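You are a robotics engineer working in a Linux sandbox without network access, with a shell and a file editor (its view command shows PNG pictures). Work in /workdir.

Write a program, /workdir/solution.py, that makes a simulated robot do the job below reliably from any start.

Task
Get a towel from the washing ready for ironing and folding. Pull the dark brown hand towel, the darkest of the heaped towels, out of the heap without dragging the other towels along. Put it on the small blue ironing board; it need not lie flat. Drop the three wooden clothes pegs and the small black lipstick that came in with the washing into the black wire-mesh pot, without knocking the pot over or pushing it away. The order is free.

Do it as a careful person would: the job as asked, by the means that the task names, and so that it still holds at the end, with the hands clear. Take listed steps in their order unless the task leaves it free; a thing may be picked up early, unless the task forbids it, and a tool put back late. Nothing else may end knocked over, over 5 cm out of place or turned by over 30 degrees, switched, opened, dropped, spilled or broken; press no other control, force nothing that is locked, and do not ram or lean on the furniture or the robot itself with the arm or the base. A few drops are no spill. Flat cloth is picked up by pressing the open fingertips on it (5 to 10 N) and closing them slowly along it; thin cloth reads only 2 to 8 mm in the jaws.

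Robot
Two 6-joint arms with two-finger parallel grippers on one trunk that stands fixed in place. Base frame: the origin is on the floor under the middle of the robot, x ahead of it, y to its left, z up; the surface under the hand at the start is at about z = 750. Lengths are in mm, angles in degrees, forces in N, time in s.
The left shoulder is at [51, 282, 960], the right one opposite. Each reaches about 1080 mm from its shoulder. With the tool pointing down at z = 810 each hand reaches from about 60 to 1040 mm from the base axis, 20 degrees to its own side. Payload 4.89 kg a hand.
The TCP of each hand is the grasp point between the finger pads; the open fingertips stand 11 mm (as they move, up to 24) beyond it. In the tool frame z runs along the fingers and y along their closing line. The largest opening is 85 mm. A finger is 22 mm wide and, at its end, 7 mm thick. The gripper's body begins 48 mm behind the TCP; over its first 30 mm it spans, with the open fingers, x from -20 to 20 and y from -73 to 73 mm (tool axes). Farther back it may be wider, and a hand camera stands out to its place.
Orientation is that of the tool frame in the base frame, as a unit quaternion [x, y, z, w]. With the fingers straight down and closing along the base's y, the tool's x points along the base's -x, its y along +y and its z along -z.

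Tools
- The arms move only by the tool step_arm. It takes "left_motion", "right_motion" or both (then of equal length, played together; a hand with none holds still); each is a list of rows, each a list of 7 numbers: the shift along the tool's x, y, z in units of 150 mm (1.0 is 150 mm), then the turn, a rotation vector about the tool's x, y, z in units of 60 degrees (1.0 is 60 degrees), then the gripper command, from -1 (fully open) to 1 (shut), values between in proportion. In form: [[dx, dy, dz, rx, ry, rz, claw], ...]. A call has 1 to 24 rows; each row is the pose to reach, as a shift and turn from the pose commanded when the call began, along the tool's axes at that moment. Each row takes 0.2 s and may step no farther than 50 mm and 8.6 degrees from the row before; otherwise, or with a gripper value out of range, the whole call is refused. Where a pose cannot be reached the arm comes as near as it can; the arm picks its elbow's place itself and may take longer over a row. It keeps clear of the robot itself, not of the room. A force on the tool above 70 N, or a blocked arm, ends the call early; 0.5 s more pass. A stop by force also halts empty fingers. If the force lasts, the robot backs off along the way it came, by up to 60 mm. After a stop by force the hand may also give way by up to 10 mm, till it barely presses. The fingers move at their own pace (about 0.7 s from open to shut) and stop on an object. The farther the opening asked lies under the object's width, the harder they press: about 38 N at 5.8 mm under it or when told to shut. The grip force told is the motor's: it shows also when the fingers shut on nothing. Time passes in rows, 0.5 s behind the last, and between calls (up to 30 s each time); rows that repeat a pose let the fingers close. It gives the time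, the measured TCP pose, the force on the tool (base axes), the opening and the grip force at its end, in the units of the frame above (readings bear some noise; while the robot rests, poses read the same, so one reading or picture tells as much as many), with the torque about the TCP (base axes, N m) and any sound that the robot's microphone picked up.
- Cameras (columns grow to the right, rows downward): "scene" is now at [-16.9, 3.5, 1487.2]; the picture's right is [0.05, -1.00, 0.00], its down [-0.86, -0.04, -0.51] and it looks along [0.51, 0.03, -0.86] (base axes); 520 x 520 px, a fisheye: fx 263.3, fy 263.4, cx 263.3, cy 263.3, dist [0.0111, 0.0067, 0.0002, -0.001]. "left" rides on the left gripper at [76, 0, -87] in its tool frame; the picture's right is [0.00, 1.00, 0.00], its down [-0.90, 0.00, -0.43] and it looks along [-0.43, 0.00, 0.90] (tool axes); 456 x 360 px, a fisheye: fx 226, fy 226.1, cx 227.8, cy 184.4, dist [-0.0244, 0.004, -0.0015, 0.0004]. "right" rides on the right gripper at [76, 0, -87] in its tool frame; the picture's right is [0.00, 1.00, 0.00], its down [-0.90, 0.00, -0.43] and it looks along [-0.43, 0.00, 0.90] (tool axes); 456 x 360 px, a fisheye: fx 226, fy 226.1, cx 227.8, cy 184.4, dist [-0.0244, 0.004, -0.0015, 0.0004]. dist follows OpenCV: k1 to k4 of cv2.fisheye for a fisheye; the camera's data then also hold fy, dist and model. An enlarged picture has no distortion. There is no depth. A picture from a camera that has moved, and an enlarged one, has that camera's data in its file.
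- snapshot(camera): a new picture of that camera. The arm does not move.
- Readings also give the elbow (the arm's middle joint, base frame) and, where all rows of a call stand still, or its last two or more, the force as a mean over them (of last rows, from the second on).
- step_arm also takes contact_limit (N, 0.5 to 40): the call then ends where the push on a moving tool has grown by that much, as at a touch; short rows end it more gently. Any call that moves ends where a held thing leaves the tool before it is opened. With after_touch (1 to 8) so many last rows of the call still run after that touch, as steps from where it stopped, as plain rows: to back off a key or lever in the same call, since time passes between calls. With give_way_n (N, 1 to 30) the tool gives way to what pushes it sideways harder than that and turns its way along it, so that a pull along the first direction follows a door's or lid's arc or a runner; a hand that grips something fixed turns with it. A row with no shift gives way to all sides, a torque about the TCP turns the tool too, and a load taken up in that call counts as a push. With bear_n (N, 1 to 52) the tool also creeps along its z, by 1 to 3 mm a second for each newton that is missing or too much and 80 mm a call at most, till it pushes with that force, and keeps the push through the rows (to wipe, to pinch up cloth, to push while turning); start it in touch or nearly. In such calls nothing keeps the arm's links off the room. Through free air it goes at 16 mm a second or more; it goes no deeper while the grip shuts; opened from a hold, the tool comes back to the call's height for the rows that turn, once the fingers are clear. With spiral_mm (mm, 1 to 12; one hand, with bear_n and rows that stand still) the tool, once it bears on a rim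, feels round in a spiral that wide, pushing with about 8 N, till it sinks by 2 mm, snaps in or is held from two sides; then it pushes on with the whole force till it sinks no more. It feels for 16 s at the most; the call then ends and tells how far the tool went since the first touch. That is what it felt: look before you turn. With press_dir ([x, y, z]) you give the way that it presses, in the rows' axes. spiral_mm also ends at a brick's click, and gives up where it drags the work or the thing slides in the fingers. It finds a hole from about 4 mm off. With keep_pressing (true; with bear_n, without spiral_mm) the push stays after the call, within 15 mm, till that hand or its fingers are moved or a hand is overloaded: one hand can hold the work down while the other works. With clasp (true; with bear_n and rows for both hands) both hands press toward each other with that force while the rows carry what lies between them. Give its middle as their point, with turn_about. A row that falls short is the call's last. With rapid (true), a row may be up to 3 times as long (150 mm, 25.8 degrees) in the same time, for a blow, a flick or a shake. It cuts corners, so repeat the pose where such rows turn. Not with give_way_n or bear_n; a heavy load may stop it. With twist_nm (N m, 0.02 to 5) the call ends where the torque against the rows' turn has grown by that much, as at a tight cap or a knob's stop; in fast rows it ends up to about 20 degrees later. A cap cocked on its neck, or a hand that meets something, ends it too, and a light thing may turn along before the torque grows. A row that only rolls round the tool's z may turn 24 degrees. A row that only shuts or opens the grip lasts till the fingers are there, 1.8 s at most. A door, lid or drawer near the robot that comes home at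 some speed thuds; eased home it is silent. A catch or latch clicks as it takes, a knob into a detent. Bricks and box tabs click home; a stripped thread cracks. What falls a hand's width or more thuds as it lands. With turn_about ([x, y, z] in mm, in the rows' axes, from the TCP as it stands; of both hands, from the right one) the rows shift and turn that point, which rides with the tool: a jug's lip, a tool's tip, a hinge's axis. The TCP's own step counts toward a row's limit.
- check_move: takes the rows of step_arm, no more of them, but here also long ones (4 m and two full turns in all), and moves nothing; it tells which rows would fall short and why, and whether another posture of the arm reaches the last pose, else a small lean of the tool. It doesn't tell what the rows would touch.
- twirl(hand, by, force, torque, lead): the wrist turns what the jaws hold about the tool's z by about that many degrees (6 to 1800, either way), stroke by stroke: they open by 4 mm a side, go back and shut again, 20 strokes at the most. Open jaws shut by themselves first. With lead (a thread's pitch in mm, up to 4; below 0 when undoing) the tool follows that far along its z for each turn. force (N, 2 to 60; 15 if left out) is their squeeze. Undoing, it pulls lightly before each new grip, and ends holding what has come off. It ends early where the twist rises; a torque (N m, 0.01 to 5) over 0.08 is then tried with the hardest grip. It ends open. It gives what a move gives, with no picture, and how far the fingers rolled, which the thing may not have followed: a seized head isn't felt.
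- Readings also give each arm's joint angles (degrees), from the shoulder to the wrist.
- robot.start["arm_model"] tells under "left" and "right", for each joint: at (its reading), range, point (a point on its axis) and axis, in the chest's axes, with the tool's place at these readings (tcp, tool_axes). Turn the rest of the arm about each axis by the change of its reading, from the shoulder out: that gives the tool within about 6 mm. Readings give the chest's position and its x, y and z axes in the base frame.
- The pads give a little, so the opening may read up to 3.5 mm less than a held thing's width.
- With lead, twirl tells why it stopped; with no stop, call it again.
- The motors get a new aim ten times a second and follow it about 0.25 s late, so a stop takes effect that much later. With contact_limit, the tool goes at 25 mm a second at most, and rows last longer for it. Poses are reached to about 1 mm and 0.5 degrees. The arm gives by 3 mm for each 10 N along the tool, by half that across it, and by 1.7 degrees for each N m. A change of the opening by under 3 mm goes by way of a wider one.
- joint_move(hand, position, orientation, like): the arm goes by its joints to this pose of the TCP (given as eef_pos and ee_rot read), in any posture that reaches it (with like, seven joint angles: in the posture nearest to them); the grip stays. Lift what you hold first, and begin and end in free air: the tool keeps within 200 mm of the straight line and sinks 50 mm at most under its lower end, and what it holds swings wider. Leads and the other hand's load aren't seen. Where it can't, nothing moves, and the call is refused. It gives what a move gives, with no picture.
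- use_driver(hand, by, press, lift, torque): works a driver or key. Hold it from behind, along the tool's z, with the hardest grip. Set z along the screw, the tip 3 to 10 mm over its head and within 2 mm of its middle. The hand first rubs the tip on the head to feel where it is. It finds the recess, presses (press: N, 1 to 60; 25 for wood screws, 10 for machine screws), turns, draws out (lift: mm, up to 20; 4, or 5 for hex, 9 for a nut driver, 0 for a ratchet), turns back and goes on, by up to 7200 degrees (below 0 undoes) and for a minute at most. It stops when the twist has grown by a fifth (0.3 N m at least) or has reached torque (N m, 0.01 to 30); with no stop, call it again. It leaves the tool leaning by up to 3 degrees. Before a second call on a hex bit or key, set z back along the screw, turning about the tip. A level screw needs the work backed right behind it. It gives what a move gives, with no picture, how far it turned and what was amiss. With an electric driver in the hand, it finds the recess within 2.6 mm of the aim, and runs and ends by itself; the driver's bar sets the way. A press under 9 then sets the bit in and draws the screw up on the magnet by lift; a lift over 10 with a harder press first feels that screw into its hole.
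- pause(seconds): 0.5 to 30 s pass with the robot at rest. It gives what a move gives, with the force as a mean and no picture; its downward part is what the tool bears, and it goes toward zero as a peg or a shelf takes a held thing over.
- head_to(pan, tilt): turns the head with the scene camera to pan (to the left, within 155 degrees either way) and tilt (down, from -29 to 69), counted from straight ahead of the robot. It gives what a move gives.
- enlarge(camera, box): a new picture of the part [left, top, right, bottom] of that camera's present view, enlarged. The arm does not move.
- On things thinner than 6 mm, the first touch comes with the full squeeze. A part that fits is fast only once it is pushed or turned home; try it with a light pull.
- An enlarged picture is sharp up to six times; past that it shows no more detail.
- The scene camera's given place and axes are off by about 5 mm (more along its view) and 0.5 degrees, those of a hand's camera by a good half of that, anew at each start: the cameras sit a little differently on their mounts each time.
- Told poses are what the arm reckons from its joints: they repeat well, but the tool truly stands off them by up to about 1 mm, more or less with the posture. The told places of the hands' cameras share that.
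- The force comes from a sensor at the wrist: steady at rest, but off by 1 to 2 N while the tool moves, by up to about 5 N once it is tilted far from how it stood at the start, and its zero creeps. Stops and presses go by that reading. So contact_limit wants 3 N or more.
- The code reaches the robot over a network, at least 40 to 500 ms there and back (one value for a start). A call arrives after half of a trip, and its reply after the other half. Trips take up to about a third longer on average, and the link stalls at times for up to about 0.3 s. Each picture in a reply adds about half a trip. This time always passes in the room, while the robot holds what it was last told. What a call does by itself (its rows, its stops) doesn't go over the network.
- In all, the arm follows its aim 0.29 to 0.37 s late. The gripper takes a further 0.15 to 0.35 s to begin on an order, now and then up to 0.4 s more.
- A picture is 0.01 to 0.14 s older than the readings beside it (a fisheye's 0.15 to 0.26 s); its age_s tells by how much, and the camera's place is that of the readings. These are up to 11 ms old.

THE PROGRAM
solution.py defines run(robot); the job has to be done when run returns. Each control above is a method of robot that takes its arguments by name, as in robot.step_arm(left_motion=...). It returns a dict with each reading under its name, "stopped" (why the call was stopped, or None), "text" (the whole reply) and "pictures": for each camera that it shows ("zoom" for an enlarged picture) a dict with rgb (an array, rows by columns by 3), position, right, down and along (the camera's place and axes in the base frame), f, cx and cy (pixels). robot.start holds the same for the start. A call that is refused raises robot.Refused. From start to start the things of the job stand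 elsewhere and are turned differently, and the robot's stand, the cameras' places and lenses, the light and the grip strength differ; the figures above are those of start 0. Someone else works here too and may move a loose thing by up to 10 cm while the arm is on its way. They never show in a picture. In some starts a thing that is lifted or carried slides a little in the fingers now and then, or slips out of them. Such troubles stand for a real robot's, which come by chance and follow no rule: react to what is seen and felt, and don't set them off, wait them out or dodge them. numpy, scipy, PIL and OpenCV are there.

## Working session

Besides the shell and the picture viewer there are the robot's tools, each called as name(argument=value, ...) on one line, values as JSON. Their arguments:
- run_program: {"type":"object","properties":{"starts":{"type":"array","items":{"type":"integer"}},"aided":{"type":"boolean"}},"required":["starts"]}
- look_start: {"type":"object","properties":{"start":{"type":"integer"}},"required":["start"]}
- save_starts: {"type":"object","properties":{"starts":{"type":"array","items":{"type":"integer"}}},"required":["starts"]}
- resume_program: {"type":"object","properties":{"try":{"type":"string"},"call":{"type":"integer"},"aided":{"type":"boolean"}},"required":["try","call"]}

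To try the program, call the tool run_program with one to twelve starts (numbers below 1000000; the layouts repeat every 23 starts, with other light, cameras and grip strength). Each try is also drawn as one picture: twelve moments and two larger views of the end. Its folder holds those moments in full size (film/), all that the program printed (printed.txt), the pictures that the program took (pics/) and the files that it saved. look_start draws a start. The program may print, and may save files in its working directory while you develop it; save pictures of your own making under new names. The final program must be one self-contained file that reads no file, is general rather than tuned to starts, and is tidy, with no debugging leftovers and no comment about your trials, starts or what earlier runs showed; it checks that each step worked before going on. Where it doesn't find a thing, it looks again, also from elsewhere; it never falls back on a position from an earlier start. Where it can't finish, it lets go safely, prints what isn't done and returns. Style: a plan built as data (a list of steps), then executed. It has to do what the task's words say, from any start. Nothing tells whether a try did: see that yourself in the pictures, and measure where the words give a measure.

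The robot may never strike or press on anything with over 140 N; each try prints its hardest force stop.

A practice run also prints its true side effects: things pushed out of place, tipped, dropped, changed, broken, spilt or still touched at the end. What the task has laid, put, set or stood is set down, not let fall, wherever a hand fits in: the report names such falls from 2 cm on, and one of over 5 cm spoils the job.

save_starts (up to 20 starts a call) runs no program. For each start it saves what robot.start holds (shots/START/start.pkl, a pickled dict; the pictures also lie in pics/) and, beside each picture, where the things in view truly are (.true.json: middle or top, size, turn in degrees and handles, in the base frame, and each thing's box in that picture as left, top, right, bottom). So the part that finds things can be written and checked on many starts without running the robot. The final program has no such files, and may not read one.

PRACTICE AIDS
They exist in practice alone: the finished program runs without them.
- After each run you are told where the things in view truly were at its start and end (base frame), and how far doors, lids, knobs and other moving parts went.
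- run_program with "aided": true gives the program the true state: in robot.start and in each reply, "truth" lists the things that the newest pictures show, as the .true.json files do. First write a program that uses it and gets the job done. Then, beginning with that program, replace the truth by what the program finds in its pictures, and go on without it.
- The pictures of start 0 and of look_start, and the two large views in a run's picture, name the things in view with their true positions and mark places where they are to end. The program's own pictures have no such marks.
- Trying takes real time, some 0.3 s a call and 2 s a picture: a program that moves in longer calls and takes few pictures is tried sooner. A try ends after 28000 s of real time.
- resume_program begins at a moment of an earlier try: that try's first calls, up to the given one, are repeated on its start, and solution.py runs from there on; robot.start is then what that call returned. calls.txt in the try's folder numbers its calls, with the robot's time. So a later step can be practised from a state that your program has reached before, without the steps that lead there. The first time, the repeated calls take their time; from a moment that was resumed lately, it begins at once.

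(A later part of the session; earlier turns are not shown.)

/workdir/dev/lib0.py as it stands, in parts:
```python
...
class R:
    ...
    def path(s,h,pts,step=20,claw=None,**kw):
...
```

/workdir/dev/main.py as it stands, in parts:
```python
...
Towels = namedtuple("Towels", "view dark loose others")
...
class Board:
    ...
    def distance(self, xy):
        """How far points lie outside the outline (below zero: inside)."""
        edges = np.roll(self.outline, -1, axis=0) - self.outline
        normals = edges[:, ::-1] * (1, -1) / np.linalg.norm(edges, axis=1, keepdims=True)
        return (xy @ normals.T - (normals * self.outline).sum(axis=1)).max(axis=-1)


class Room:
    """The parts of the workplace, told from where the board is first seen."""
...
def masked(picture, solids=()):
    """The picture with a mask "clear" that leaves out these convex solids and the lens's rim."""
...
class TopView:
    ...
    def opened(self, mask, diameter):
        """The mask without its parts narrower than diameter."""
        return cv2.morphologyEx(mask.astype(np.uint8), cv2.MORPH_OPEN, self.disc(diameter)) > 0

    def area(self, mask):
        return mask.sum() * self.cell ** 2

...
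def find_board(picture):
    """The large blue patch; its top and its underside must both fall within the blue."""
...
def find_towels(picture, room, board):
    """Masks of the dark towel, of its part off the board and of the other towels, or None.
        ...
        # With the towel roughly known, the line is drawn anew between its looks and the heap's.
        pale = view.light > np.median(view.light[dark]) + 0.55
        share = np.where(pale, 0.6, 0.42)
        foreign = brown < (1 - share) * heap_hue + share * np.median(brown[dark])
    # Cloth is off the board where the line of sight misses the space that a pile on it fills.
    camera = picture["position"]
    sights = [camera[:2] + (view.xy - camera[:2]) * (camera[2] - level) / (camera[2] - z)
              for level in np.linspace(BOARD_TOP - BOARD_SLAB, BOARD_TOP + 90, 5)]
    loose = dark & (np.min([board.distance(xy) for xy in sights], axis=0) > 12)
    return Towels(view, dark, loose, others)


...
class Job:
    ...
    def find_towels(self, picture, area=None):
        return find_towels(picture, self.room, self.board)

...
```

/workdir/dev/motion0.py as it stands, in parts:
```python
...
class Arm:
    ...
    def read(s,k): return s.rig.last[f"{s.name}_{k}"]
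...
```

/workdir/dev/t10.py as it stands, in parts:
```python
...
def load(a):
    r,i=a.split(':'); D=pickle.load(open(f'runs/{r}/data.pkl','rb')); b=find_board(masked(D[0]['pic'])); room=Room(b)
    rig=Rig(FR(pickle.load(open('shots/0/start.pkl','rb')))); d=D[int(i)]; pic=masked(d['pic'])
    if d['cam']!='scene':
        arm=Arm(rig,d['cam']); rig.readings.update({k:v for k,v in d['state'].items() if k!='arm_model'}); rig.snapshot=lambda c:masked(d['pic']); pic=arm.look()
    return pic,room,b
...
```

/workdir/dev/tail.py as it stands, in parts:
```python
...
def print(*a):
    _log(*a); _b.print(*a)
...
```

```bash
cd /workdir && sed -n 900,1500p dev/main.py; cat dev/tail.py
```

```text
        dragged = others & (self.board.distance(view.xy) < 25)
        return view.area(dark) > 15000 and view.area(loose | dragged) < 4000

    def toward_board(self, xy):
        return (self.board.middle - xy) / max(apart(self.board.middle, xy), 1.0)

    def find_pinch(self, arm, xy, by_edge):
        """Look at the towel from several places until there is a spot to pinch."""
        arm.opening = PINCH_OPENING
        for back, edge in ((60, by_edge), (115, by_edge), (85, False), (20, False)):
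            arm.travel(arm.reaching(xy - back * heading(arm.bearing(xy)), HEAP_TOP + 90))
            towels = self.find_towels(arm.look())
            pinch = towels and choose_pinch(towels, self.board, edge)
            if pinch:
                return pinch
        raise Setback("no free part of the dark towel is to be seen")

    def pinch_towel(self, arm, xy, yaw):
        """Press the open fingertips on the cloth and close them slowly."""
        pose = arm.reaching(xy, HEAP_TOP, yaw)
        arm.go(at_height(pose, HEAP_TOP + 20), pose)
        if not arm.lower(at_height(pose, TABLE_Z + 5), stride=5):
            raise Setback("the fingers met no cloth")
        openings = [PINCH_OPENING, *np.linspace(PINCH_OPENING, 0, 11), 0, 0, 0]
        for first in range(0, len(openings), CLOTH_BATCH):
            arm.grip(*openings[first:first + CLOTH_BATCH], bear_n=7)
        arm.source = arm.pose
        if not arm.holding:
            raise Setback("the fingers caught no cloth")

    def draw_towel_out(self, arm, carry):
        """Pull upward, so that the towels lying on it roll back instead of coming along."""
        xy = arm.pose.xyz[:2]
        top = arm.reaching(xy + carry.drift * self.toward_board(xy), BOARD_TOP + carry.hang + 35)
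        arm.go(between(arm.pose, top, 3)[0]._replace(tilt=arm.pose.tilt), top,
               stride=15, batch=CLOTH_BATCH)

    def lay_towel(self, arm, carry):
        """Stand the cloth's lower end on the board and lay the rest down beyond it."""
        onward = self.toward_board(arm.source.xyz[:2])
        middle = self.board.middle - (30.0, 0.0)    # the cloth hangs on the far side of the hand
        start, end = middle - 0.3 * carry.hang * onward, middle + 55 * onward
        arm.go(arm.reaching(start, BOARD_TOP + carry.hang + 35), stride=30)
        low = arm.reaching(end, BOARD_TOP + 120)
        arm.go(arm.reaching(start, BOARD_TOP + carry.hang - 50), low,
               stride=20, batch=2 * CLOTH_BATCH)
        arm.lower(at_height(low, BOARD_TOP + 20), stride=5)
        arm.move(shifted(arm.pose, (0, 0, 8)))
        arm.release(PINCH_OPENING)
        arm.go(low, arm.reaching(end, BOARD_TOP + 180), stride=25)

    # Ending and recovering

    def park(self):
        for arm in reversed(self.arms):
            arm.park()

    def hands_clear(self):
        return all(not arm.holding and arm.pose.xyz[2] > SEARCH_Z + 50 for arm in self.arms)

    def recover(self):
        """After a setback: put back whatever is held, and take a fresh look."""
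        for action in (self.left.put_back, self.right.put_back, self.survey):
            with suppress(Setback):
                action()


def make_plan(job):
    """The small things go first, so that the towel cannot cover or sweep them."""
    return [
        Step("get an overview", job.survey, lambda: job.room is not None, 2, essential=True),
        *(Step(f"drop {kind.name} {number} of {count} into the pot",
               partial(job.stow, kind), partial(job.stowed, kind, number), 5)
          for kind, count in WANTED.items() for number in range(1, count + 1)),
        Step("make sure that nothing lies behind the pot",
             job.inspect_pot, lambda: job.clear_round_pot, 3),
        Step("put the dark towel on the ironing board", job.move_towel, job.towel_on_board, 5),
        Step("take the hands clear", job.park, job.hands_clear, 2),
    ]


def execute(plan, recover):
    """Work at each step until its check holds; returns the goals that do not hold at the end."""
    for step in plan:
        for _ in range(step.tries):
            if step.done():
                break
            try:
                step.action()
            except Setback as setback:
                print(f"Setback in the step to {step.goal}: {setback}.")
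                recover()
        if step.essential and not step.done():
            break
    return [step.goal for step in plan if not step.done()]


def run(robot):
    job = Job(robot)
    undone = execute(make_plan(job), job.recover)
    print("Not done: " + "; ".join(undone) + "." if undone else "The job is done.")


DEBUG = {}


# ---- development logging
import pickle as _pickle, time as _time, builtins as _b
def _log(*a):
    with open('log.txt', 'a') as f: _b.print(*a, file=f)
class _Proxy:
    def __init__(s, robot):
        s.r = robot; s.start = robot.start; s.Refused = robot.Refused; s.data = []; s.last = dict(robot.start); s.n = 0
    def __getattr__(s, name):
        f = getattr(s.r, name)
        def call(**kw):
            t0 = _time.time(); rep = f(**kw); dt = round(_time.time() - t0); s.last.update(rep); s.n += 1
            if name in ('snapshot', 'enlarge'):
                pic = list(rep['pictures'].values())[0]
                s.data.append(dict(tag=f"{kw['camera']}{'Z' if name=='enlarge' else ''}", n=s.n, cam=kw['camera'], pic=dict(pic), truth=rep.get('truth'),
                                   state={k: v for k, v in s.last.items() if k not in ('pictures', 'truth', 'text')}))
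                _log(f'#{s.n} pic{len(s.data)-1} {s.data[-1]["tag"]}', [(t['name'][:10], np.round(t['centre']).astype(int).tolist()) for t in (rep.get('truth') or []) if 'towel' in t['name']] if kw['camera']!='left' and name=='snapshot' else '')
            elif name == 'step_arm':
                h = 'left' if 'left_motion' in kw else 'right'; l = s.last
                _log(f'#{s.n}', h[0], f'{dt}s', 't', l['time_s'], l[h+'_eef_pos'], 'F', l[h+'_ft_force'], 'gap', l[h+'_finger_gap'], 'J', np.round(l[h+'_joint angles']).astype(int).tolist(), (l['stopped'] or '')[:60])
            return rep
        return call
def _logged(f, show):
    def g(*a, **k):
        r = f(*a, **k); _log('   ', f.__name__, show(r)); return r
    g.__name__ = f.__name__
    return g
find_pot = _logged(find_pot, lambda r: (None if r is None else r.round().tolist(), round(float(DEBUG['pot'][0][DEBUG['pot'][1]]), 2)))
find_small_things = _logged(find_small_things, lambda r: [(t.kind.name[:3], t.xy.round().tolist(), round(t.angle)) for t in r])
find_board = _logged(find_board, lambda b: b and (b.low.tolist(), b.high.tolist(), round(b.area)))
find_towels = _logged(find_towels, lambda t: t and (t.view.xy[t.dark].mean(0).round().tolist(), int(t.dark.sum()*4), int(t.loose.sum()*4)))
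choose_pinch = _logged(choose_pinch, lambda r: (r, round(DEBUG['pinch'])))
Job.plan_grasp = _logged(Job.plan_grasp, lambda g: (round(float(g.cost), 2), g.arm.name, g.pose.xyz.round(1).tolist(), round(g.pose.yaw), g.pose.tilt, g.opening))
def print(*a):
    _log(*a); _b.print(*a)
_run = run
def run(robot):
    p = _Proxy(robot); t0 = _time.time()
    try: _run(p)
    finally:
        _pickle.dump(s_data := p.data, open('data.pkl', 'wb'))
        print('calls', p.n, 'sim', p.last['time_s'], 'real', round(_time.time()-t0))
```

```bash
cd /workdir && cat dev/t10.py; cat dev/t8.py; cat dev/t12.py; ls runs | head -100; nproc; free -g
```

```text
import sys; sys.path.insert(0,'dev')
from t8 import *
def load(a):
    r,i=a.split(':'); D=pickle.load(open(f'runs/{r}/data.pkl','rb')); b=find_board(masked(D[0]['pic'])); room=Room(b)
    rig=Rig(FR(pickle.load(open('shots/0/start.pkl','rb')))); d=D[int(i)]; pic=masked(d['pic'])
    if d['cam']!='scene':
        arm=Arm(rig,d['cam']); rig.readings.update({k:v for k,v in d['state'].items() if k!='arm_model'}); rig.snapshot=lambda c:masked(d['pic']); pic=arm.look()
    return pic,room,b
if __name__=='__main__':
    rows=[]
    for a in sys.argv[1:]:
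        pic,room,b=load(a); area=(b.low-(115,480),np.array([b.high[0]+70,b.low[1]+120]))
        v=TopView(pic,770,area,2.0,3.5)
        px=project(pic,np.dstack([v.xy,np.full(v.xy.shape[:2],770)])).astype(np.float32)
        im=((cv2.remap(pic['rgb'],px,None,cv2.INTER_LINEAR)/255.)**0.6*255).astype(np.uint8)
        cm=lambda x,lo,hi:cv2.applyColorMap((ramp(x,lo,hi)*255).astype(np.uint8),cv2.COLORMAP_TURBO)[...,::-1]
        row=[im,cm(v.light,-2,0),cm(v.warmth,-.25,.15),cm(v.purple,-.05,.15),cm(v.warmth-v.purple+0.07*v.light,-.35,0.05)]
        rows.append(np.hstack([cv2.resize(np.ascontiguousarray(x[::-1,::-1]),(310,250)) for x in row]))
    Image.fromarray(np.vstack(rows)).save('v/a.png')
import sys; sys.path.insert(0,'dev')
from main import *
import pickle
from PIL import Image
class FR:
    def __init__(s,start): s.start=start
    class Refused(Exception): pass
def draw(pic,room,board,tag,pinch=None):
    t=find_towels(pic,room,board)
    v=TopView(pic,770,room.towel_area,2.0,1)
    px=project(pic,np.dstack([v.xy,np.full(v.xy.shape[:2],770)])).astype(np.float32)
    im=((cv2.remap(pic['rgb'],px,None,cv2.INTER_LINEAR)/255.)**0.7*255).astype(np.uint8)
    P=lambda xy:((np.array(xy)-v.xy[0,0])/2)[...,::-1].astype(np.int32)
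    cv2.polylines(im,[P(board.outline)],True,(0,255,255),1)
    if t:
        for m,c in((t.others,(0,0,255)),(t.dark,(255,255,0)),(t.loose,(255,0,0))):
            cv2.drawContours(im,cv2.findContours(m.astype(np.uint8),cv2.RETR_LIST,cv2.CHAIN_APPROX_NONE)[0],-1,c,1)
        tag+=f' {int(v.area(t.dark))} {int(v.area(t.loose))}'
        if pinch:
            try: xy,yaw=choose_pinch(t,board,v.area(t.dark&~t.loose)<10000)
            except TypeError: xy,yaw=np.zeros(2),0
            pass; tag+=f' {np.round(xy-board.low+(670,-240))} {yaw} {DEBUG["pinch"]:.0f}'
            for s in(-1,1): cv2.polylines(im,[P([xy+s*b*heading(yaw+90)+a*heading(yaw) for a,b in((-11,33),(11,33),(11,40),(-11,40))])],True,(0,255,0),1)
    im=np.ascontiguousarray(im[::-1,::-1]); im=cv2.copyMakeBorder(im,0,30,0,40,0)[:255,:520]
    cv2.putText(im,tag,(2,12),0,0.42,(255,255,255)); return im
def save(ims,cols):
    ims+= [np.zeros_like(ims[0])]*(-len(ims)%cols)
    Image.fromarray(np.vstack([np.hstack(ims[i:i+cols]) for i in range(0,len(ims),cols)])).save('v/a.png')
if __name__=='__main__':
    ims=[]
    for a in sys.argv[1:]:
        r,idx=a.split(':')
        if r=='shots':
            for s in idx.split(','):
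                pic=masked(pickle.load(open(f'shots/{s}/start.pkl','rb'))['pictures']['scene']); b=find_board(pic); ims.append(draw(pic,Room(b),b,s))
            continue
        D=pickle.load(open(f'runs/{r}/data.pkl','rb')); b=find_board(masked(D[0]['pic'])); room=Room(b)
        rig=Rig(FR(pickle.load(open('shots/0/start.pkl','rb'))))
        for i in idx.split(','):
            d=D[int(i)]; pic=masked(d['pic'])
            if d['cam']!='scene':
                arm=Arm(rig,d['cam']); rig.readings.update({k:v for k,v in d['state'].items() if k!='arm_model'}); rig.snapshot=lambda c:masked(d['pic']); pic=arm.look()
            ims.append(draw(pic,room,b,f'{r[4:]} {i}',pinch=True))
    save(ims,3)
import sys; sys.path.insert(0,'dev')
from t8 import *
import glob,importlib.util
sp=importlib.util.spec_from_file_location('old','dev/solution_008.py'); old=importlib.util.module_from_spec(sp); sp.loader.exec_module(old)
import io,contextlib
n=0
for r in sorted(glob.glob('runs/00[89]_*')):
    D=pickle.load(open(r+'/data.pkl','rb'))[:40]; b=find_board(masked(D[0]['pic'])); room=Room(b)
    with contextlib.redirect_stdout(io.StringIO()): b0=old.find_board(masked(D[0]['pic']))
    if np.abs(np.r_[b.low-b0.low,b.high-b0.high]).max()>6: print(r,'board',b.low,b.high,b0.low,b0.high)
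    for i,d in enumerate(D):
        if d['tag']!='sceneZ': continue
        pic=masked(d['pic']); pot=find_pot(pic,room.counter); n+=1
        ok=lambda T:sorted((t.kind.name[:3],*np.round(t.xy/15)) for t in T if room.trolley_distance(t.xy)>50 and b.distance(t.xy)>5)
        A=ok(find_small_things(pic,room.counter,pot))
        with contextlib.redirect_stdout(io.StringIO()): B=ok(old.find_small_things(pic,room.counter,pot))
        if pot is None or [a[0] for a in A]!=[a[0] for a in B]: print(r,i,pot,A,B)
print(n,'compared')
003_start0
004_start0
005_start0
005_start1
005_start23
006_start0
006_start4
006_start7
007_start0
007_start13
007_start22
007_start7
008_start48
008_start49
008_start51
008_start55
008_start57
008_start60
008_start63
008_start66
009_start24
009_start25
009_start26
009_start27
009_start28
009_start29
009_start30
009_start31
009_start32
009_start33
009_start34
009_start35
2
               total        used        free      shared  buff/cache   available
Mem:               3           0           3           0           0           3
Swap:              0           0           0
```

```bash
cd /workdir && cat > dev/t14.py <<'EOF'
import sys; sys.path.insert(0,'dev')
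from t8 import *
import glob
for r in sorted(sum([glob.glob(p) for p in sys.argv[1:]],[])):
    try: D=pickle.load(open(r+'/data.pkl','rb'))
    except Exception as e: print(r,e); continue
    b=find_board(masked(D[0]['pic'])); room=Room(b)
    seen_right=False; out=[]
    for i,d in enumerate(D):
        if d['cam']=='right': seen_right=True
        if d['tag']!='scene' or not seen_right: continue
        if i+1>=len(D) or D[i+1]['tag']!='sceneZ': continue
        t=find_towels(masked(d['pic']),room,b)
        if t is None: out.append((i,None)); continue
        v=t.view
        uns=t.dark&(v.light<np.median(v.light[t.dark])*0.6)
        dr=t.others&(b.distance(v.xy)<25)
        out.append((i,int(v.area(t.dark)),'loose',int(v.area(t.loose)),'op30',int(v.area(v.opened(t.loose,30))),'op44',int(v.area(v.opened(t.loose,44))),'uns',int(v.area(t.loose&uns)),'uns+op',int(v.area(v.opened(t.loose&uns,24))),'drag',int(v.area(dr))))
    for o in out: print(r[5:],*o)
EOF
python3 dev/t14.py 'runs/00[789]_*'
```

```text
007_start0 29 132948 loose 52164 op30 50204 op44 44552 uns 50624 uns+op 48596 drag 0
007_start13 29 110548 loose 42460 op30 41608 op44 40376 uns 40900 uns+op 40284 drag 0
007_start22 34 104616 loose 32836 op30 32420 op44 29484 uns 31300 uns+op 30912 drag 0
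007_start22 38 103972 loose 32728 op30 32472 op44 30808 uns 31228 uns+op 30992 drag 0
007_start22 42 103624 loose 32332 op30 32044 op44 30064 uns 30904 uns+op 30556 drag 0
007_start22 46 103600 loose 31880 op30 31624 op44 29496 uns 30260 uns+op 30020 drag 0
007_start22 50 103864 loose 32420 op30 31876 op44 27444 uns 30908 uns+op 30368 drag 0
007_start7 37 62092 loose 0 op30 0 op44 0 uns 0 uns+op 0 drag 0
007_start7 39 62548 loose 0 op30 0 op44 0 uns 0 uns+op 0 drag 0
007_start7 42 62104 loose 0 op30 0 op44 0 uns 0 uns+op 0 drag 0
008_start48 29 73808 loose 0 op30 0 op44 0 uns 0 uns+op 0 drag 0
008_start49 30 121584 loose 36068 op30 33172 op44 29828 uns 33644 uns+op 31684 drag 0
008_start49 34 87632 loose 8512 op30 1860 op44 0 uns 2396 uns+op 0 drag 0
008_start51 29 76648 loose 0 op30 0 op44 0 uns 0 uns+op 0 drag 0
008_start55 107 79860 loose 5504 op30 0 op44 0 uns 0 uns+op 0 drag 0
008_start57 29 69424 loose 0 op30 0 op44 0 uns 0 uns+op 0 drag 0
008_start60 33 114204 loose 40732 op30 40616 op44 39620 uns 38668 uns+op 37844 drag 0
008_start60 37 69064 loose 0 op30 0 op44 0 uns 0 uns+op 0 drag 0
008_start63 29 93072 loose 14688 op30 14584 op44 14000 uns 14388 uns+op 14240 drag 612
008_start63 33 25668 loose 0 op30 0 op44 0 uns 0 uns+op 0 drag 59380
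008_start66 29 116020 loose 38136 op30 37876 op44 35320 uns 36352 uns+op 35876 drag 0
008_start66 33 74180 loose 64 op30 0 op44 0 uns 4 uns+op 0 drag 0
009_start25 5 65588 loose 0 op30 0 op44 0 uns 0 uns+op 0 drag 0
009_start27 5 64736 loose 0 op30 0 op44 0 uns 0 uns+op 0 drag 0
009_start28 5 70956 loose 0 op30 0 op44 0 uns 0 uns+op 0 drag 0
009_start29 5 64664 loose 0 op30 0 op44 0 uns 0 uns+op 0 drag 0
009_start31 5 76344 loose 0 op30 0 op44 0 uns 0 uns+op 0 drag 0
009_start32 5 89480 loose 8628 op30 0 op44 0 uns 360 uns+op 0 drag 0
009_start34 5 73780 loose 0 op30 0 op44 0 uns 0 uns+op 0 drag 0
009_start35 5 81088 loose 5136 op30 0 op44 0 uns 156 uns+op 0 drag 0
```

```bash
cd /workdir && python3 - <<'EOF'
p='dev/main.py'; s=open(p).read()
old="""    loose = dark & (np.min([board.distance(xy) for xy in sights], axis=0) > 12)
    return Towels(view, dark, loose, others)
"""
new="""    off_board = np.min([board.distance(xy) for xy in sights], axis=0) > 12
    no_shadow = view.light < 0.6 * np.median(view.light[dark])
    return Towels(view, dark, view.opened(dark & off_board & no_shadow, 24), others)
"""
assert old in s
open(p,'w').write(s.replace(old,new))
EOF
python3 dev/t14.py 'runs/008_*' 'runs/009_*' | awk '{print $1,$2,$3,$4,$5,$14,$15}'; cat dev/main.py dev/tail.py > solution.py; python3 -c "import ast;ast.parse(open('solution.py').read())"
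```

```text
008_start48 29 73808 loose 0 drag 0
008_start49 30 121584 loose 31684 drag 0
008_start49 34 87632 loose 0 drag 0
008_start51 29 76648 loose 0 drag 0
008_start55 107 79860 loose 0 drag 0
008_start57 29 69424 loose 0 drag 0
008_start60 33 114204 loose 37844 drag 0
008_start60 37 69064 loose 0 drag 0
008_start63 29 93072 loose 14240 drag 612
008_start63 33 25668 loose 0 drag 59380
008_start66 29 116020 loose 35876 drag 0
008_start66 33 74180 loose 0 drag 0
009_start25 5 65588 loose 0 drag 0
009_start27 5 64736 loose 0 drag 0
009_start28 5 70956 loose 0 drag 0
009_start29 5 64664 loose 0 drag 0
009_start31 5 76344 loose 0 drag 0
009_start32 5 89480 loose 0 drag 0
009_start34 5 73780 loose 0 drag 0
009_start35 5 81088 loose 0 drag 0
```

run_program(starts=[78,86,71,74,75,77,79,81])

```text
start 78: the program ran to its end; ended at 227 s after 125 calls; force stops 0; side effects: none; picture: runs/010_start78/film.png
truly, at the start (base frame, mm): dark brown hand towel middle [838.0, -451.0, 763.0], its own corners [[921.0, -584.0, 753.0], [636.0, -484.0, 754.0], [686.0, -534.0, 754.0], [899.0, -609.0, 759.0]], 27% lying open; table ironing board top [820.0, 10.0, 800.0], turned -90.0 degrees; clothes peg middle [485.0, -208.0, 755.0], turned 50.0 degrees; pen pot middle [587.0, 448.0, 799.0], turned -96.0 degrees; clothes peg middle [636.0, 260.0, 755.0], turned 68.0 degrees; clothes peg middle [573.0, 94.0, 755.0], turned 83.0 degrees; black lipstick middle [405.0, 162.0, 757.0], turned 88.0 degrees; clothes peg jaw middle [641.0, 252.0, 755.0], turned to -0.0 degrees (shut 0.0, open 17.0); clothes peg jaw middle [487.0, -217.0, 755.0], turned to -0.0 degrees (shut 0.0, open 17.0); clothes peg jaw middle [580.0, 88.0, 755.0], turned to -0.0 degrees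 (shut 0.0, open 17.0); trolley castor middle [657.0, 533.0, 778.0], turned to 0.0 degrees (shut 0.0, open 360.0); trolley wheel middle [652.0, 533.0, 765.0], turned to 0.0 degrees (shut 0.0, open 360.0); cream trolley middle [838.0, 625.0, 1132.0], turned -90.0 degrees
truly, at the end (base frame, mm): dark brown hand towel middle [826.0, -18.0, 827.0], its own corners [[866.0, -120.0, 803.0], [680.0, -56.0, 804.0], [680.0, -18.0, 815.0], [892.0, -146.0, 804.0]], 19% lying open; clothes peg middle [585.0, 448.0, 773.0], turned -81.0 degrees; pen pot middle [587.0, 449.0, 799.0], turned -96.0 degrees; clothes peg middle [590.0, 449.0, 795.0], turned -89.0 degrees; black lipstick middle [583.0, 442.0, 804.0], turned -91.0 degrees; clear box lid middle [403.0, -788.0, 833.0], turned to -0.0 degrees (shut 0.0, open 100.0); clothes peg jaw middle [582.0, 454.0, 796.0], turned to -0.0 degrees (shut 0.0, open 17.0); black brush case middle [408.0, -710.0, 788.0], turned -90.0 degrees; clothes peg jaw middle [583.0, 455.0, 784.0], turned to -0.0 degrees (shut 0.0, open 17.0); grey make-up box middle [408.0, -774.0, 786.0], turned -90.0 degrees; clothes peg jaw middle [584.0, 455.0, 767.0], turned to -0.0 degrees (shut 0.0, open 17.0); clear storage box middle [405.0, -788.0, 790.0], turned -90.0 degrees
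truly, parts that move: clothes peg jaw turns from 0 (shut) to 17 (open) degrees: -0 at the start, -0 to -0 on the way, -0 at the end; clothes peg jaw turns from 0 (shut) to 17 (open) degrees: -0 at the start, -0 to -0 on the way, -0 at the end; clothes peg jaw turns from 0 (shut) to 17 (open) degrees: -0 at the start, -0 to -0 on the way, -0 at the end; trolley castor turns from 0 (shut) to 360 (open) degrees: 0 at the start, 0 to 0 on the way, 0 at the end; trolley wheel turns from 0 (shut) to 360 (open) degrees: 0 at the start, 0 to 0 on the way, 0 at the end; clear box lid turns from 0 (shut) to 100 (open) degrees: -0 at the start, -0 to -0 on the way, -0 at the end; top white drawer unit drawer slides from 0 (shut) to 475 (open) mm: 0 at the start, 0 to 0 on the way, 0 at the end; second white drawer unit drawer slides from 0 (shut) to 475 (open) mm: -0 at the start, -0 to -0 on the way, -0 at the end
The job is done.
calls 125 sim 226.8 real 1403

start 86: the program ran to its end; ended at 223 s after 121 calls; force stops 0; side effects: none; picture: runs/010_start86/film.png
truly, at the start (base frame, mm): dark brown hand towel middle [888.0, -501.0, 763.0], its own corners [[971.0, -634.0, 753.0], [686.0, -534.0, 754.0], [736.0, -583.0, 754.0], [950.0, -659.0, 759.0]], 27% lying open; table ironing board top [870.0, -40.0, 800.0], turned -90.0 degrees; clothes peg middle [453.0, -140.0, 755.0], turned 43.0 degrees; pen pot middle [442.0, 230.0, 799.0], turned -91.0 degrees; clothes peg middle [592.0, 348.0, 755.0], turned -63.0 degrees; clothes peg middle [439.0, 15.0, 755.0], turned 156.0 degrees; black lipstick middle [423.0, 388.0, 757.0], turned -20.0 degrees; clothes peg jaw middle [454.0, -150.0, 755.0], turned to -0.0 degrees (shut 0.0, open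 17.0); clothes peg jaw middle [447.0, 19.0, 755.0], turned to -0.0 degrees (shut 0.0, open 17.0); clothes peg jaw middle [583.0, 349.0, 755.0], turned to -0.0 degrees (shut 0.0, open 17.0); top white drawer unit drawer middle [569.0, -120.0, 639.0], slid to 0.0 (shut 0.0, open 475.0)
truly, at the end (base frame, mm): dark brown hand towel middle [885.0, -74.0, 836.0], its own corners [[928.0, -108.0, 803.0], [788.0, -131.0, 804.0], [824.0, -166.0, 818.0], [889.0, -152.0, 803.0]], 17% lying open; clothes peg middle [438.0, 230.0, 788.0], turned -74.0 degrees; pen pot middle [442.0, 231.0, 799.0], turned -91.0 degrees; clothes peg middle [446.0, 231.0, 797.0], turned -90.0 degrees; clothes peg middle [443.0, 228.0, 773.0], turned 83.0 degrees; black lipstick middle [429.0, 233.0, 761.0], turned -93.0 degrees; clothes peg jaw middle [438.0, 237.0, 798.0], turned to -0.0 degrees (shut 0.0, open 17.0); clear box lid middle [453.0, -838.0, 833.0], turned to -0.0 degrees (shut 0.0, open 100.0); black brush case middle [458.0, -760.0, 788.0], turned -90.0 degrees; clothes peg jaw middle [437.0, 237.0, 782.0], turned to -0.0 degrees (shut 0.0, open 17.0); clothes peg jaw middle [443.0, 225.0, 765.0], turned to -0.0 degrees (shut 0.0, open 17.0); grey make-up box middle [458.0, -824.0, 786.0], turned -90.0 degrees
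truly, parts that move: clothes peg jaw turns from 0 (shut) to 17 (open) degrees: -0 at the start, -0 to 0.1 on the way, 0.1 at the end; clothes peg jaw turns from 0 (shut) to 17 (open) degrees: -0 at the start, -0 to -0 on the way, -0 at the end; clothes peg jaw turns from 0 (shut) to 17 (open) degrees: -0 at the start, -0 to -0 on the way, -0 at the end; top white drawer unit drawer slides from 0 (shut) to 475 (open) mm: 0 at the start, 0 to 0 on the way, 0 at the end; clear box lid turns from 0 (shut) to 100 (open) degrees: -0 at the start, -0 to -0 on the way, -0 at the end; clothes peg jaw turns from 0 (shut) to 17 (open) degrees: -0 at the start, -0 to -0 on the way, -0 at the end; second white drawer unit drawer slides from 0 (shut) to 475 (open) mm: -0 at the start, -0 to -0 on the way, -0 at the end; third white drawer unit drawer slides from 0 (shut) to 475 (open) mm: 0 at the start, 0 to 0 on the way, 0 at the end
The job is done.
calls 121 sim 221.8 real 1397

start 71: the program ran to its end; ended at 212 s after 121 calls; force stops 0; side effects: none; picture: runs/010_start71/film.png
truly, at the start (base frame, mm): dark brown hand towel middle [838.0, -451.0, 763.0], its own corners [[921.0, -584.0, 753.0], [636.0, -484.0, 754.0], [686.0, -534.0, 754.0], [899.0, -609.0, 759.0]], 27% lying open; table ironing board top [820.0, 10.0, 800.0], turned -90.0 degrees; clothes peg middle [380.0, -138.0, 755.0], turned 42.0 degrees; pen pot middle [600.0, 344.0, 799.0], turned 168.0 degrees; clothes peg middle [579.0, 89.0, 755.0], turned -84.0 degrees; clothes peg middle [398.0, 141.0, 755.0], turned -150.0 degrees; black lipstick middle [496.0, 141.0, 757.0], turned 68.0 degrees; cream trolley middle [838.0, 625.0, 1132.0], turned -90.0 degrees;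 trolley castor middle [657.0, 533.0, 778.0], turned to 0.0 degrees (shut 0.0, open 360.0); trolley wheel middle [652.0, 533.0, 765.0], turned to 0.0 degrees (shut 0.0, open 360.0); clothes peg jaw middle [381.0, -148.0, 755.0], turned to -0.0 degrees (shut 0.0, open 17.0); clothes peg jaw middle [570.0, 94.0, 755.0], turned to -0.0 degrees (shut 0.0, open 17.0)
truly, at the end (base frame, mm): dark brown hand towel middle [838.0, -24.0, 842.0], its own corners [[800.0, -6.0, 803.0], [751.0, -133.0, 803.0], [797.0, -116.0, 834.0], [851.0, -90.0, 803.0]], 15% lying open; table ironing board top [820.0, 10.0, 800.0], turned -90.0 degrees; clothes peg middle [590.0, 345.0, 782.0], turned -96.0 degrees; pen pot middle [600.0, 344.0, 799.0], turned 168.0 degrees; clothes peg middle [606.0, 345.0, 784.0], turned -97.0 degrees; clothes peg middle [600.0, 344.0, 767.0], turned 104.0 degrees; black lipstick middle [599.0, 337.0, 794.0], turned -97.0 degrees; clear box lid middle [403.0, -788.0, 833.0], turned to -0.0 degrees (shut 0.0, open 100.0); black brush case middle [408.0, -710.0, 788.0], turned -90.0 degrees; clothes peg jaw middle [599.0, 351.0, 786.0], turned to -0.0 degrees (shut 0.0, open 17.0); clothes peg jaw middle [585.0, 353.0, 781.0], turned to -0.0 degrees (shut 0.0, open 17.0); clothes peg jaw middle [601.0, 337.0, 772.0], turned to -0.0 degrees (shut 0.0, open 17.0); grey make-up box middle [408.0, -774.0, 786.0], turned -90.0 degrees; clear storage box middle [405.0, -788.0, 790.0], turned -90.0 degrees
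truly, parts that move: trolley castor turns from 0 (shut) to 360 (open) degrees: 0 at the start, 0 to 0 on the way, 0 at the end; trolley wheel turns from 0 (shut) to 360 (open) degrees: 0 at the start, 0 to 0 on the way, 0 at the end; clothes peg jaw turns from 0 (shut) to 17 (open) degrees: -0 at the start, -0 to -0 on the way, -0 at the end; clothes peg jaw turns from 0 (shut) to 17 (open) degrees: -0 at the start, -0 to -0 on the way, -0 at the end; clear box lid turns from 0 (shut) to 100 (open) degrees: -0 at the start, -0 to -0 on the way, -0 at the end; clothes peg jaw turns from 0 (shut) to 17 (open) degrees: -0 at the start, -0 to -0 on the way, -0 at the end; clothes peg jaw turns from 0 (shut) to 17 (open) degrees: -0 at the start, -0 to -0 on the way, -0 at the end; top white drawer unit drawer slides from 0 (shut) to 475 (open) mm: 0 at the start, 0 to 0 on the way, 0 at the end
The job is done.
calls 121 sim 211.0 real 1307

start 74: the program ran to its end; ended at 264 s after 125 calls; force stops 0; side effects: none; picture: runs/010_start74/film.png
truly, at the start (base frame, mm): dark brown hand towel middle [838.0, -451.0, 763.0], its own corners [[921.0, -584.0, 753.0], [636.0, -484.0, 754.0], [686.0, -534.0, 754.0], [899.0, -609.0, 759.0]], 27% lying open; table ironing board top [820.0, 10.0, 800.0], turned -90.0 degrees; clothes peg middle [408.0, -1.0, 755.0], turned 19.0 degrees; pen pot middle [495.0, 449.0, 799.0], turned 92.0 degrees; clothes peg middle [537.0, -24.0, 755.0], turned -102.0 degrees; clothes peg middle [597.0, -24.0, 755.0], turned 109.0 degrees; black lipstick middle [636.0, 216.0, 757.0], turned -97.0 degrees; table ironing board middle [820.0, 60.0, 775.0], turned -90.0 degrees; clothes peg jaw middle [606.0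, -27.0, 755.0], turned to -0.0 degrees (shut 0.0, open 17.0); clothes peg jaw middle [530.0, -17.0, 755.0], turned to -0.0 degrees (shut 0.0, open 17.0); trolley castor middle [657.0, 533.0, 778.0], turned to 0.0 degrees (shut 0.0, open 360.0); trolley wheel middle [652.0, 533.0, 765.0], turned to 0.0 degrees (shut 0.0, open 360.0); cream trolley middle [838.0, 625.0, 1132.0], turned -90.0 degrees; slate grey hand towel middle [716.0, -523.0, 816.0], its own corners [[870.0, -479.0, 837.0], [518.0, -496.0, 735.0], [559.0, -637.0, 819.0], [889.0, -665.0, 753.0]], 26% lying open
truly, at the end (base frame, mm): dark brown hand towel middle [787.0, -32.0, 840.0], its own corners [[790.0, -76.0, 803.0], [700.0, -145.0, 803.0], [731.0, -109.0, 845.0], [839.0, -104.0, 805.0]], 15% lying open; table ironing board top [820.0, 10.0, 800.0], turned -90.0 degrees; clothes peg middle [499.0, 449.0, 770.0], turned -114.0 degrees; pen pot middle [495.0, 449.0, 799.0], turned 92.0 degrees; clothes peg middle [490.0, 448.0, 780.0], turned 96.0 degrees; clothes peg middle [493.0, 449.0, 791.0], turned 85.0 degrees; black lipstick middle [493.0, 443.0, 802.0], turned -90.0 degrees; clear box lid middle [403.0, -788.0, 833.0], turned to -0.0 degrees (shut 0.0, open 100.0); clothes peg jaw middle [500.0, 443.0, 790.0], turned to -0.0 degrees (shut 0.0, open 17.0); black brush case middle [408.0, -710.0, 788.0], turned -90.0 degrees; clothes peg jaw middle [494.0, 456.0, 772.0], turned to -0.0 degrees (shut 0.0, open 17.0); grey make-up box middle [408.0, -774.0, 786.0], turned -90.0 degrees; clear storage box middle [405.0, -788.0, 790.0], turned -90.0 degrees
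truly, parts that move: clothes peg jaw turns from 0 (shut) to 17 (open) degrees: -0 at the start, -0 to -0 on the way, -0 at the end; clothes peg jaw turns from 0 (shut) to 17 (open) degrees: -0 at the start, -0 to -0 on the way, -0 at the end; trolley castor turns from 0 (shut) to 360 (open) degrees: 0 at the start, 0 to 0 on the way, 0 at the end; trolley wheel turns from 0 (shut) to 360 (open) degrees: 0 at the start, 0 to 0 on the way, 0 at the end; clear box lid turns from 0 (shut) to 100 (open) degrees: -0 at the start, -0 to -0 on the way, -0 at the end; clothes peg jaw turns from 0 (shut) to 17 (open) degrees: -0 at the start, -0 to -0 on the way, -0 at the end; top white drawer unit drawer slides from 0 (shut) to 475 (open) mm: 0 at the start, 0 to 0 on the way, 0 at the end; second white drawer unit drawer slides from 0 (shut) to 475 (open) mm: -0 at the start, -0 to -0 on the way, -0 at the end
The job is done.
calls 125 sim 262.2 real 1480

start 75: the program ran to its end; ended at 255 s after 120 calls; force stops 0; side effects: none; picture: runs/010_start75/film.png
truly, at the start (base frame, mm): dark brown hand towel middle [938.0, -501.0, 763.0], its own corners [[1021.0, -634.0, 753.0], [736.0, -534.0, 754.0], [786.0, -584.0, 754.0], [999.0, -659.0, 759.0]], 27% lying open; table ironing board top [920.0, -40.0, 800.0], turned -90.0 degrees; clothes peg middle [604.0, 32.0, 755.0], turned 105.0 degrees; pen pot middle [562.0, 364.0, 799.0], turned -106.0 degrees; clothes peg middle [718.0, 18.0, 755.0], turned 8.0 degrees; clothes peg middle [550.0, -137.0, 755.0], turned -32.0 degrees; black lipstick middle [698.0, 194.0, 757.0], turned 59.0 degrees; clothes peg jaw middle [541.0, -141.0, 755.0], turned to -0.0 degrees (shut 0.0, open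 17.0); clothes peg jaw middle [612.0, 29.0, 755.0], turned to -0.0 degrees (shut 0.0, open 17.0); clothes peg jaw middle [714.0, 10.0, 755.0], turned to -0.0 degrees (shut 0.0, open 17.0); slate grey hand towel middle [816.0, -573.0, 816.0], its own corners [[970.0, -529.0, 837.0], [618.0, -546.0, 735.0], [659.0, -687.0, 819.0], [989.0, -715.0, 753.0]], 26% lying open
truly, at the end (base frame, mm): dark brown hand towel middle [942.0, -48.0, 827.0], its own corners [[917.0, -162.0, 803.0], [800.0, -28.0, 804.0], [832.0, -119.0, 805.0], [944.0, -158.0, 803.0]], 20% lying open; table ironing board top [920.0, -40.0, 800.0], turned -90.0 degrees; clothes peg middle [557.0, 364.0, 778.0], turned 88.0 degrees; pen pot middle [562.0, 364.0, 799.0], turned -106.0 degrees; clothes peg middle [567.0, 364.0, 786.0], turned -92.0 degrees; black lipstick middle [565.0, 357.0, 794.0], turned -102.0 degrees; clothes peg jaw middle [557.0, 357.0, 784.0], turned to -0.0 degrees (shut 0.0, open 17.0); clear box lid middle [503.0, -838.0, 833.0], turned to -0.0 degrees (shut 0.0, open 100.0); clothes peg jaw middle [559.0, 369.0, 771.0], turned to -0.0 degrees (shut 0.0, open 17.0); black brush case middle [508.0, -760.0, 788.0], turned -90.0 degrees; grey make-up box middle [508.0, -824.0, 786.0], turned -90.0 degrees
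truly, parts that move: clothes peg jaw turns from 0 (shut) to 17 (open) degrees: -0 at the start, -0 to -0 on the way, -0 at the end; clothes peg jaw turns from 0 (shut) to 17 (open) degrees: -0 at the start, -0 to -0 on the way, -0 at the end; clothes peg jaw turns from 0 (shut) to 17 (open) degrees: -0 at the start, -0 to -0 on the way, -0 at the end; clear box lid turns from 0 (shut) to 100 (open) degrees: -0 at the start, -0 to -0 on the way, -0 at the end; clothes peg jaw turns from 0 (shut) to 17 (open) degrees: -0 at the start, -0 to -0 on the way, -0 at the end; top white drawer unit drawer slides from 0 (shut) to 475 (open) mm: 0 at the start, 0 to 0 on the way, 0 at the end; second white drawer unit drawer slides from 0 (shut) to 475 (open) mm: -0 at the start, -0 to -0 on the way, -0 at the end; third white drawer unit drawer slides from 0 (shut) to 475 (open) mm: 0 at the start, 0 to 0 on the way, 0 at the end
The job is done.
calls 120 sim 253.8 real 1535

start 77: the program ran to its end; ended at 220 s after 121 calls; force stops 0; side effects: none; picture: runs/010_start77/film.png
truly, at the start (base frame, mm): dark brown hand towel middle [938.0, -501.0, 763.0], its own corners [[1021.0, -634.0, 753.0], [736.0, -534.0, 754.0], [786.0, -584.0, 754.0], [999.0, -659.0, 759.0]], 27% lying open; table ironing board top [920.0, -40.0, 800.0], turned -90.0 degrees; clothes peg middle [609.0, -189.0, 755.0], turned -143.0 degrees; pen pot middle [525.0, 162.0, 799.0], turned -61.0 degrees; clothes peg middle [610.0, -70.0, 755.0], turned -143.0 degrees; clothes peg middle [510.0, -61.0, 755.0], turned 101.0 degrees; black lipstick middle [630.0, 310.0, 757.0], turned 105.0 degrees; clothes peg jaw middle [519.0, -65.0, 755.0], turned to -0.0 degrees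 (shut 0.0, open 17.0); clothes peg jaw middle [610.0, -61.0, 755.0], turned to -0.0 degrees (shut 0.0, open 17.0); slate grey hand towel middle [816.0, -573.0, 816.0], its own corners [[970.0, -529.0, 837.0], [618.0, -546.0, 735.0], [659.0, -687.0, 819.0], [989.0, -715.0, 753.0]], 26% lying open; clothes peg jaw middle [609.0, -180.0, 755.0], turned to -0.0 degrees (shut 0.0, open 17.0)
truly, at the end (base frame, mm): dark brown hand towel middle [915.0, -53.0, 827.0], its own corners [[863.0, -70.0, 803.0], [801.0, -171.0, 804.0], [815.0, -118.0, 814.0], [937.0, -159.0, 804.0]], 20% lying open; table ironing board top [920.0, -40.0, 800.0], turned -90.0 degrees; clothes peg middle [523.0, 160.0, 772.0], turned 111.0 degrees; pen pot middle [525.0, 162.0, 799.0], turned -61.0 degrees; clothes peg middle [513.0, 165.0, 779.0], turned 81.0 degrees; clothes peg middle [522.0, 162.0, 782.0], turned 75.0 degrees; black lipstick middle [515.0, 159.0, 792.0], turned 71.0 degrees; clear box lid middle [503.0, -838.0, 833.0], turned to -0.0 degrees (shut 0.0, open 100.0); black brush case middle [508.0, -760.0, 788.0], turned -90.0 degrees; grey make-up box middle [508.0, -824.0, 786.0], turned -90.0 degrees; clothes peg jaw middle [506.0, 159.0, 780.0], turned to -0.0 degrees (shut 0.0, open 17.0)
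truly, parts that move: clothes peg jaw turns from 0 (shut) to 17 (open) degrees: -0 at the start, -0 to -0 on the way, -0 at the end; clothes peg jaw turns from 0 (shut) to 17 (open) degrees: -0 at the start, -0 to -0 on the way, -0 at the end; clothes peg jaw turns from 0 (shut) to 17 (open) degrees: -0 at the start, -0 to -0 on the way, -0 at the end; clear box lid turns from 0 (shut) to 100 (open) degrees: -0 at the start, -0 to -0 on the way, -0 at the end; top white drawer unit drawer slides from 0 (shut) to 475 (open) mm: 0 at the start, 0 to 0 on the way, 0 at the end; second white drawer unit drawer slides from 0 (shut) to 475 (open) mm: -0 at the start, -0 to -0 on the way, -0 at the end; third white drawer unit drawer slides from 0 (shut) to 475 (open) mm: 0 at the start, 0 to 0 on the way, 0 at the end; clothes peg jaw turns from 0 (shut) to 17 (open) degrees: -0 at the start, -0 to -0 on the way, -0 at the end
The job is done.
calls 121 sim 218.8 real 1393

start 79: the program ran to its end; ended at 219 s after 121 calls; force stops 0; side effects: none; picture: runs/010_start79/film.png
truly, at the start (base frame, mm): dark brown hand towel middle [838.0, -451.0, 763.0], its own corners [[921.0, -584.0, 753.0], [636.0, -484.0, 754.0], [686.0, -534.0, 754.0], [899.0, -609.0, 759.0]], 27% lying open; table ironing board top [820.0, 10.0, 800.0], turned -90.0 degrees; clothes peg middle [418.0, 59.0, 755.0], turned 108.0 degrees; pen pot middle [646.0, 406.0, 799.0], turned 41.0 degrees; clothes peg middle [554.0, 68.0, 755.0], turned 38.0 degrees; clothes peg middle [567.0, -28.0, 755.0], turned 0.0 degrees; black lipstick middle [605.0, 261.0, 757.0], turned -106.0 degrees; clothes peg jaw middle [561.0, -35.0, 755.0], turned to -0.0 degrees (shut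 0.0, open 17.0); cream trolley middle [838.0, 625.0, 1132.0], turned -90.0 degrees; clothes peg jaw middle [554.0, 58.0, 755.0], turned to -0.0 degrees (shut 0.0, open 17.0); clothes peg jaw middle [427.0, 56.0, 755.0], turned to -0.0 degrees (shut 0.0, open 17.0); trolley castor middle [657.0, 533.0, 778.0], turned to 0.0 degrees (shut 0.0, open 360.0); trolley wheel middle [652.0, 533.0, 765.0], turned to 0.0 degrees (shut 0.0, open 360.0); slate grey hand towel middle [716.0, -523.0, 816.0], its own corners [[870.0, -479.0, 837.0], [518.0, -496.0, 735.0], [559.0, -637.0, 819.0], [889.0, -665.0, 753.0]], 26% lying open; top white drawer unit drawer middle [519.0, -70.0, 639.0], slid to 0.0 (shut 0.0, open 475.0)
truly, at the end (base frame, mm): dark brown hand towel middle [798.0, -27.0, 831.0], its own corners [[779.0, -51.0, 803.0], [723.0, -161.0, 805.0], [712.0, -98.0, 831.0], [850.0, -103.0, 828.0]], 18% lying open; table ironing board top [820.0, 10.0, 800.0], turned -90.0 degrees; clothes peg middle [650.0, 404.0, 788.0], turned 86.0 degrees; pen pot middle [646.0, 406.0, 799.0], turned 41.0 degrees; clothes peg middle [638.0, 407.0, 781.0], turned -100.0 degrees; clothes peg middle [646.0, 406.0, 774.0], turned -84.0 degrees; black lipstick middle [627.0, 408.0, 788.0], turned 85.0 degrees; clear box lid middle [403.0, -788.0, 833.0], turned to -0.0 degrees (shut 0.0, open 100.0); black brush case middle [408.0, -710.0, 788.0], turned -90.0 degrees; grey make-up box middle [408.0, -774.0, 786.0], turned -90.0 degrees; clothes peg jaw middle [650.0, 401.0, 779.0], turned to -0.0 degrees (shut 0.0, open 17.0); clothes peg jaw middle [647.0, 414.0, 768.0], turned to -0.0 degrees (shut 0.0, open 17.0); clear storage box middle [405.0, -788.0, 790.0], turned -90.0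 degrees
truly, parts that move: clothes peg jaw turns from 0 (shut) to 17 (open) degrees: -0 at the start, -0 to -0 on the way, -0 at the end; clothes peg jaw turns from 0 (shut) to 17 (open) degrees: -0 at the start, -0 to -0 on the way, -0 at the end; clothes peg jaw turns from 0 (shut) to 17 (open) degrees: -0 at the start, -0 to -0 on the way, -0 at the end; trolley castor turns from 0 (shut) to 360 (open) degrees: 0 at the start, 0 to 0 on the way, 0 at the end; trolley wheel turns from 0 (shut) to 360 (open) degrees: 0 at the start, 0 to 0 on the way, 0 at the end; top white drawer unit drawer slides from 0 (shut) to 475 (open) mm: 0 at the start, 0 to 0 on the way, 0 at the end; clear box lid turns from 0 (shut) to 100 (open) degrees: -0 at the start, -0 to -0 on the way, -0 at the end; clothes peg jaw turns from 0 (shut) to 17 (open) degrees: -0 at the start, -0 to -0 on the way, -0 at the end
The job is done.
calls 121 sim 218.4 real 1315

start 81: the program ran to its end; ended at 203 s after 121 calls; force stops 0; side effects: none; picture: runs/010_start81/film.png
truly, at the start (base frame, mm): dark brown hand towel middle [838.0, -401.0, 763.0], its own corners [[921.0, -534.0, 753.0], [636.0, -434.0, 754.0], [686.0, -483.0, 754.0], [900.0, -559.0, 759.0]], 27% lying open; table ironing board top [820.0, 60.0, 800.0], turned -90.0 degrees; clothes peg middle [546.0, -206.0, 755.0], turned -22.0 degrees; pen pot middle [584.0, 397.0, 799.0], turned 96.0 degrees; clothes peg middle [523.0, 63.0, 755.0], turned 135.0 degrees; clothes peg middle [507.0, 315.0, 755.0], turned -27.0 degrees; black lipstick middle [396.0, 282.0, 757.0], turned -71.0 degrees; clothes peg jaw middle [538.0, -211.0, 755.0], turned to -0.0 degrees (shut 0.0, open 17.0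); clothes peg jaw middle [498.0, 311.0, 755.0], turned to -0.0 degrees (shut 0.0, open 17.0); clothes peg jaw middle [533.0, 65.0, 755.0], turned to -0.0 degrees (shut 0.0, open 17.0)
truly, at the end (base frame, mm): dark brown hand towel middle [812.0, 60.0, 829.0], its own corners [[843.0, -103.0, 804.0], [660.0, 88.0, 804.0], [731.0, -40.0, 832.0], [864.0, -57.0, 819.0]], 20% lying open; table ironing board top [820.0, 60.0, 800.0], turned -90.0 degrees; clothes peg middle [582.0, 396.0, 770.0], turned -58.0 degrees; pen pot middle [584.0, 397.0, 799.0], turned 95.0 degrees; clothes peg middle [570.0, 401.0, 778.0], turned 71.0 degrees; clothes peg middle [588.0, 394.0, 789.0], turned -65.0 degrees; black lipstick middle [587.0, 387.0, 799.0], turned -92.0 degrees; clear box lid middle [403.0, -738.0, 833.0], turned to -0.0 degrees (shut 0.0, open 100.0); black brush case middle [408.0, -660.0, 788.0], turned -90.0 degrees; clothes peg jaw middle [579.0, 396.0, 791.0], turned to -0.0 degrees (shut 0.0, open 17.0); grey make-up box middle [408.0, -724.0, 786.0], turned -90.0 degrees; clothes peg jaw middle [575.0, 394.0, 776.0], turned to -0.0 degrees (shut 0.0, open 17.0); clothes peg jaw middle [584.0, 405.0, 766.0], turned to -0.0 degrees (shut 0.0, open 17.0); clear storage box middle [405.0, -738.0, 790.0], turned -90.0 degrees; face towel carton middle [411.0, -802.0, 789.0], turned -90.0 degrees
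truly, parts that move: clothes peg jaw turns from 0 (shut) to 17 (open) degrees: -0 at the start, -0 to -0 on the way, -0 at the end; clothes peg jaw turns from 0 (shut) to 17 (open) degrees: -0 at the start, -0 to -0 on the way, -0 at the end; clothes peg jaw turns from 0 (shut) to 17 (open) degrees: -0 at the start, -0 to -0 on the way, -0 at the end; clear box lid turns from 0 (shut) to 100 (open) degrees: -0 at the start, -0 to -0 on the way, -0 at the end; clothes peg jaw turns from 0 (shut) to 17 (open) degrees: -0 at the start, -0 to -0 on the way, -0 at the end; top white drawer unit drawer slides from 0 (shut) to 475 (open) mm: 0 at the start, 0 to 0 on the way, 0 at the end; second white drawer unit drawer slides from 0 (shut) to 475 (open) mm: -0 at the start, -0 to -0 on the way, -0 at the end; clothes peg jaw turns from 0 (shut) to 17 (open) degrees: -0 at the start, -0 to -0 on the way, -0 at the end
The job is done.
calls 121 sim 202.3 real 1408
```

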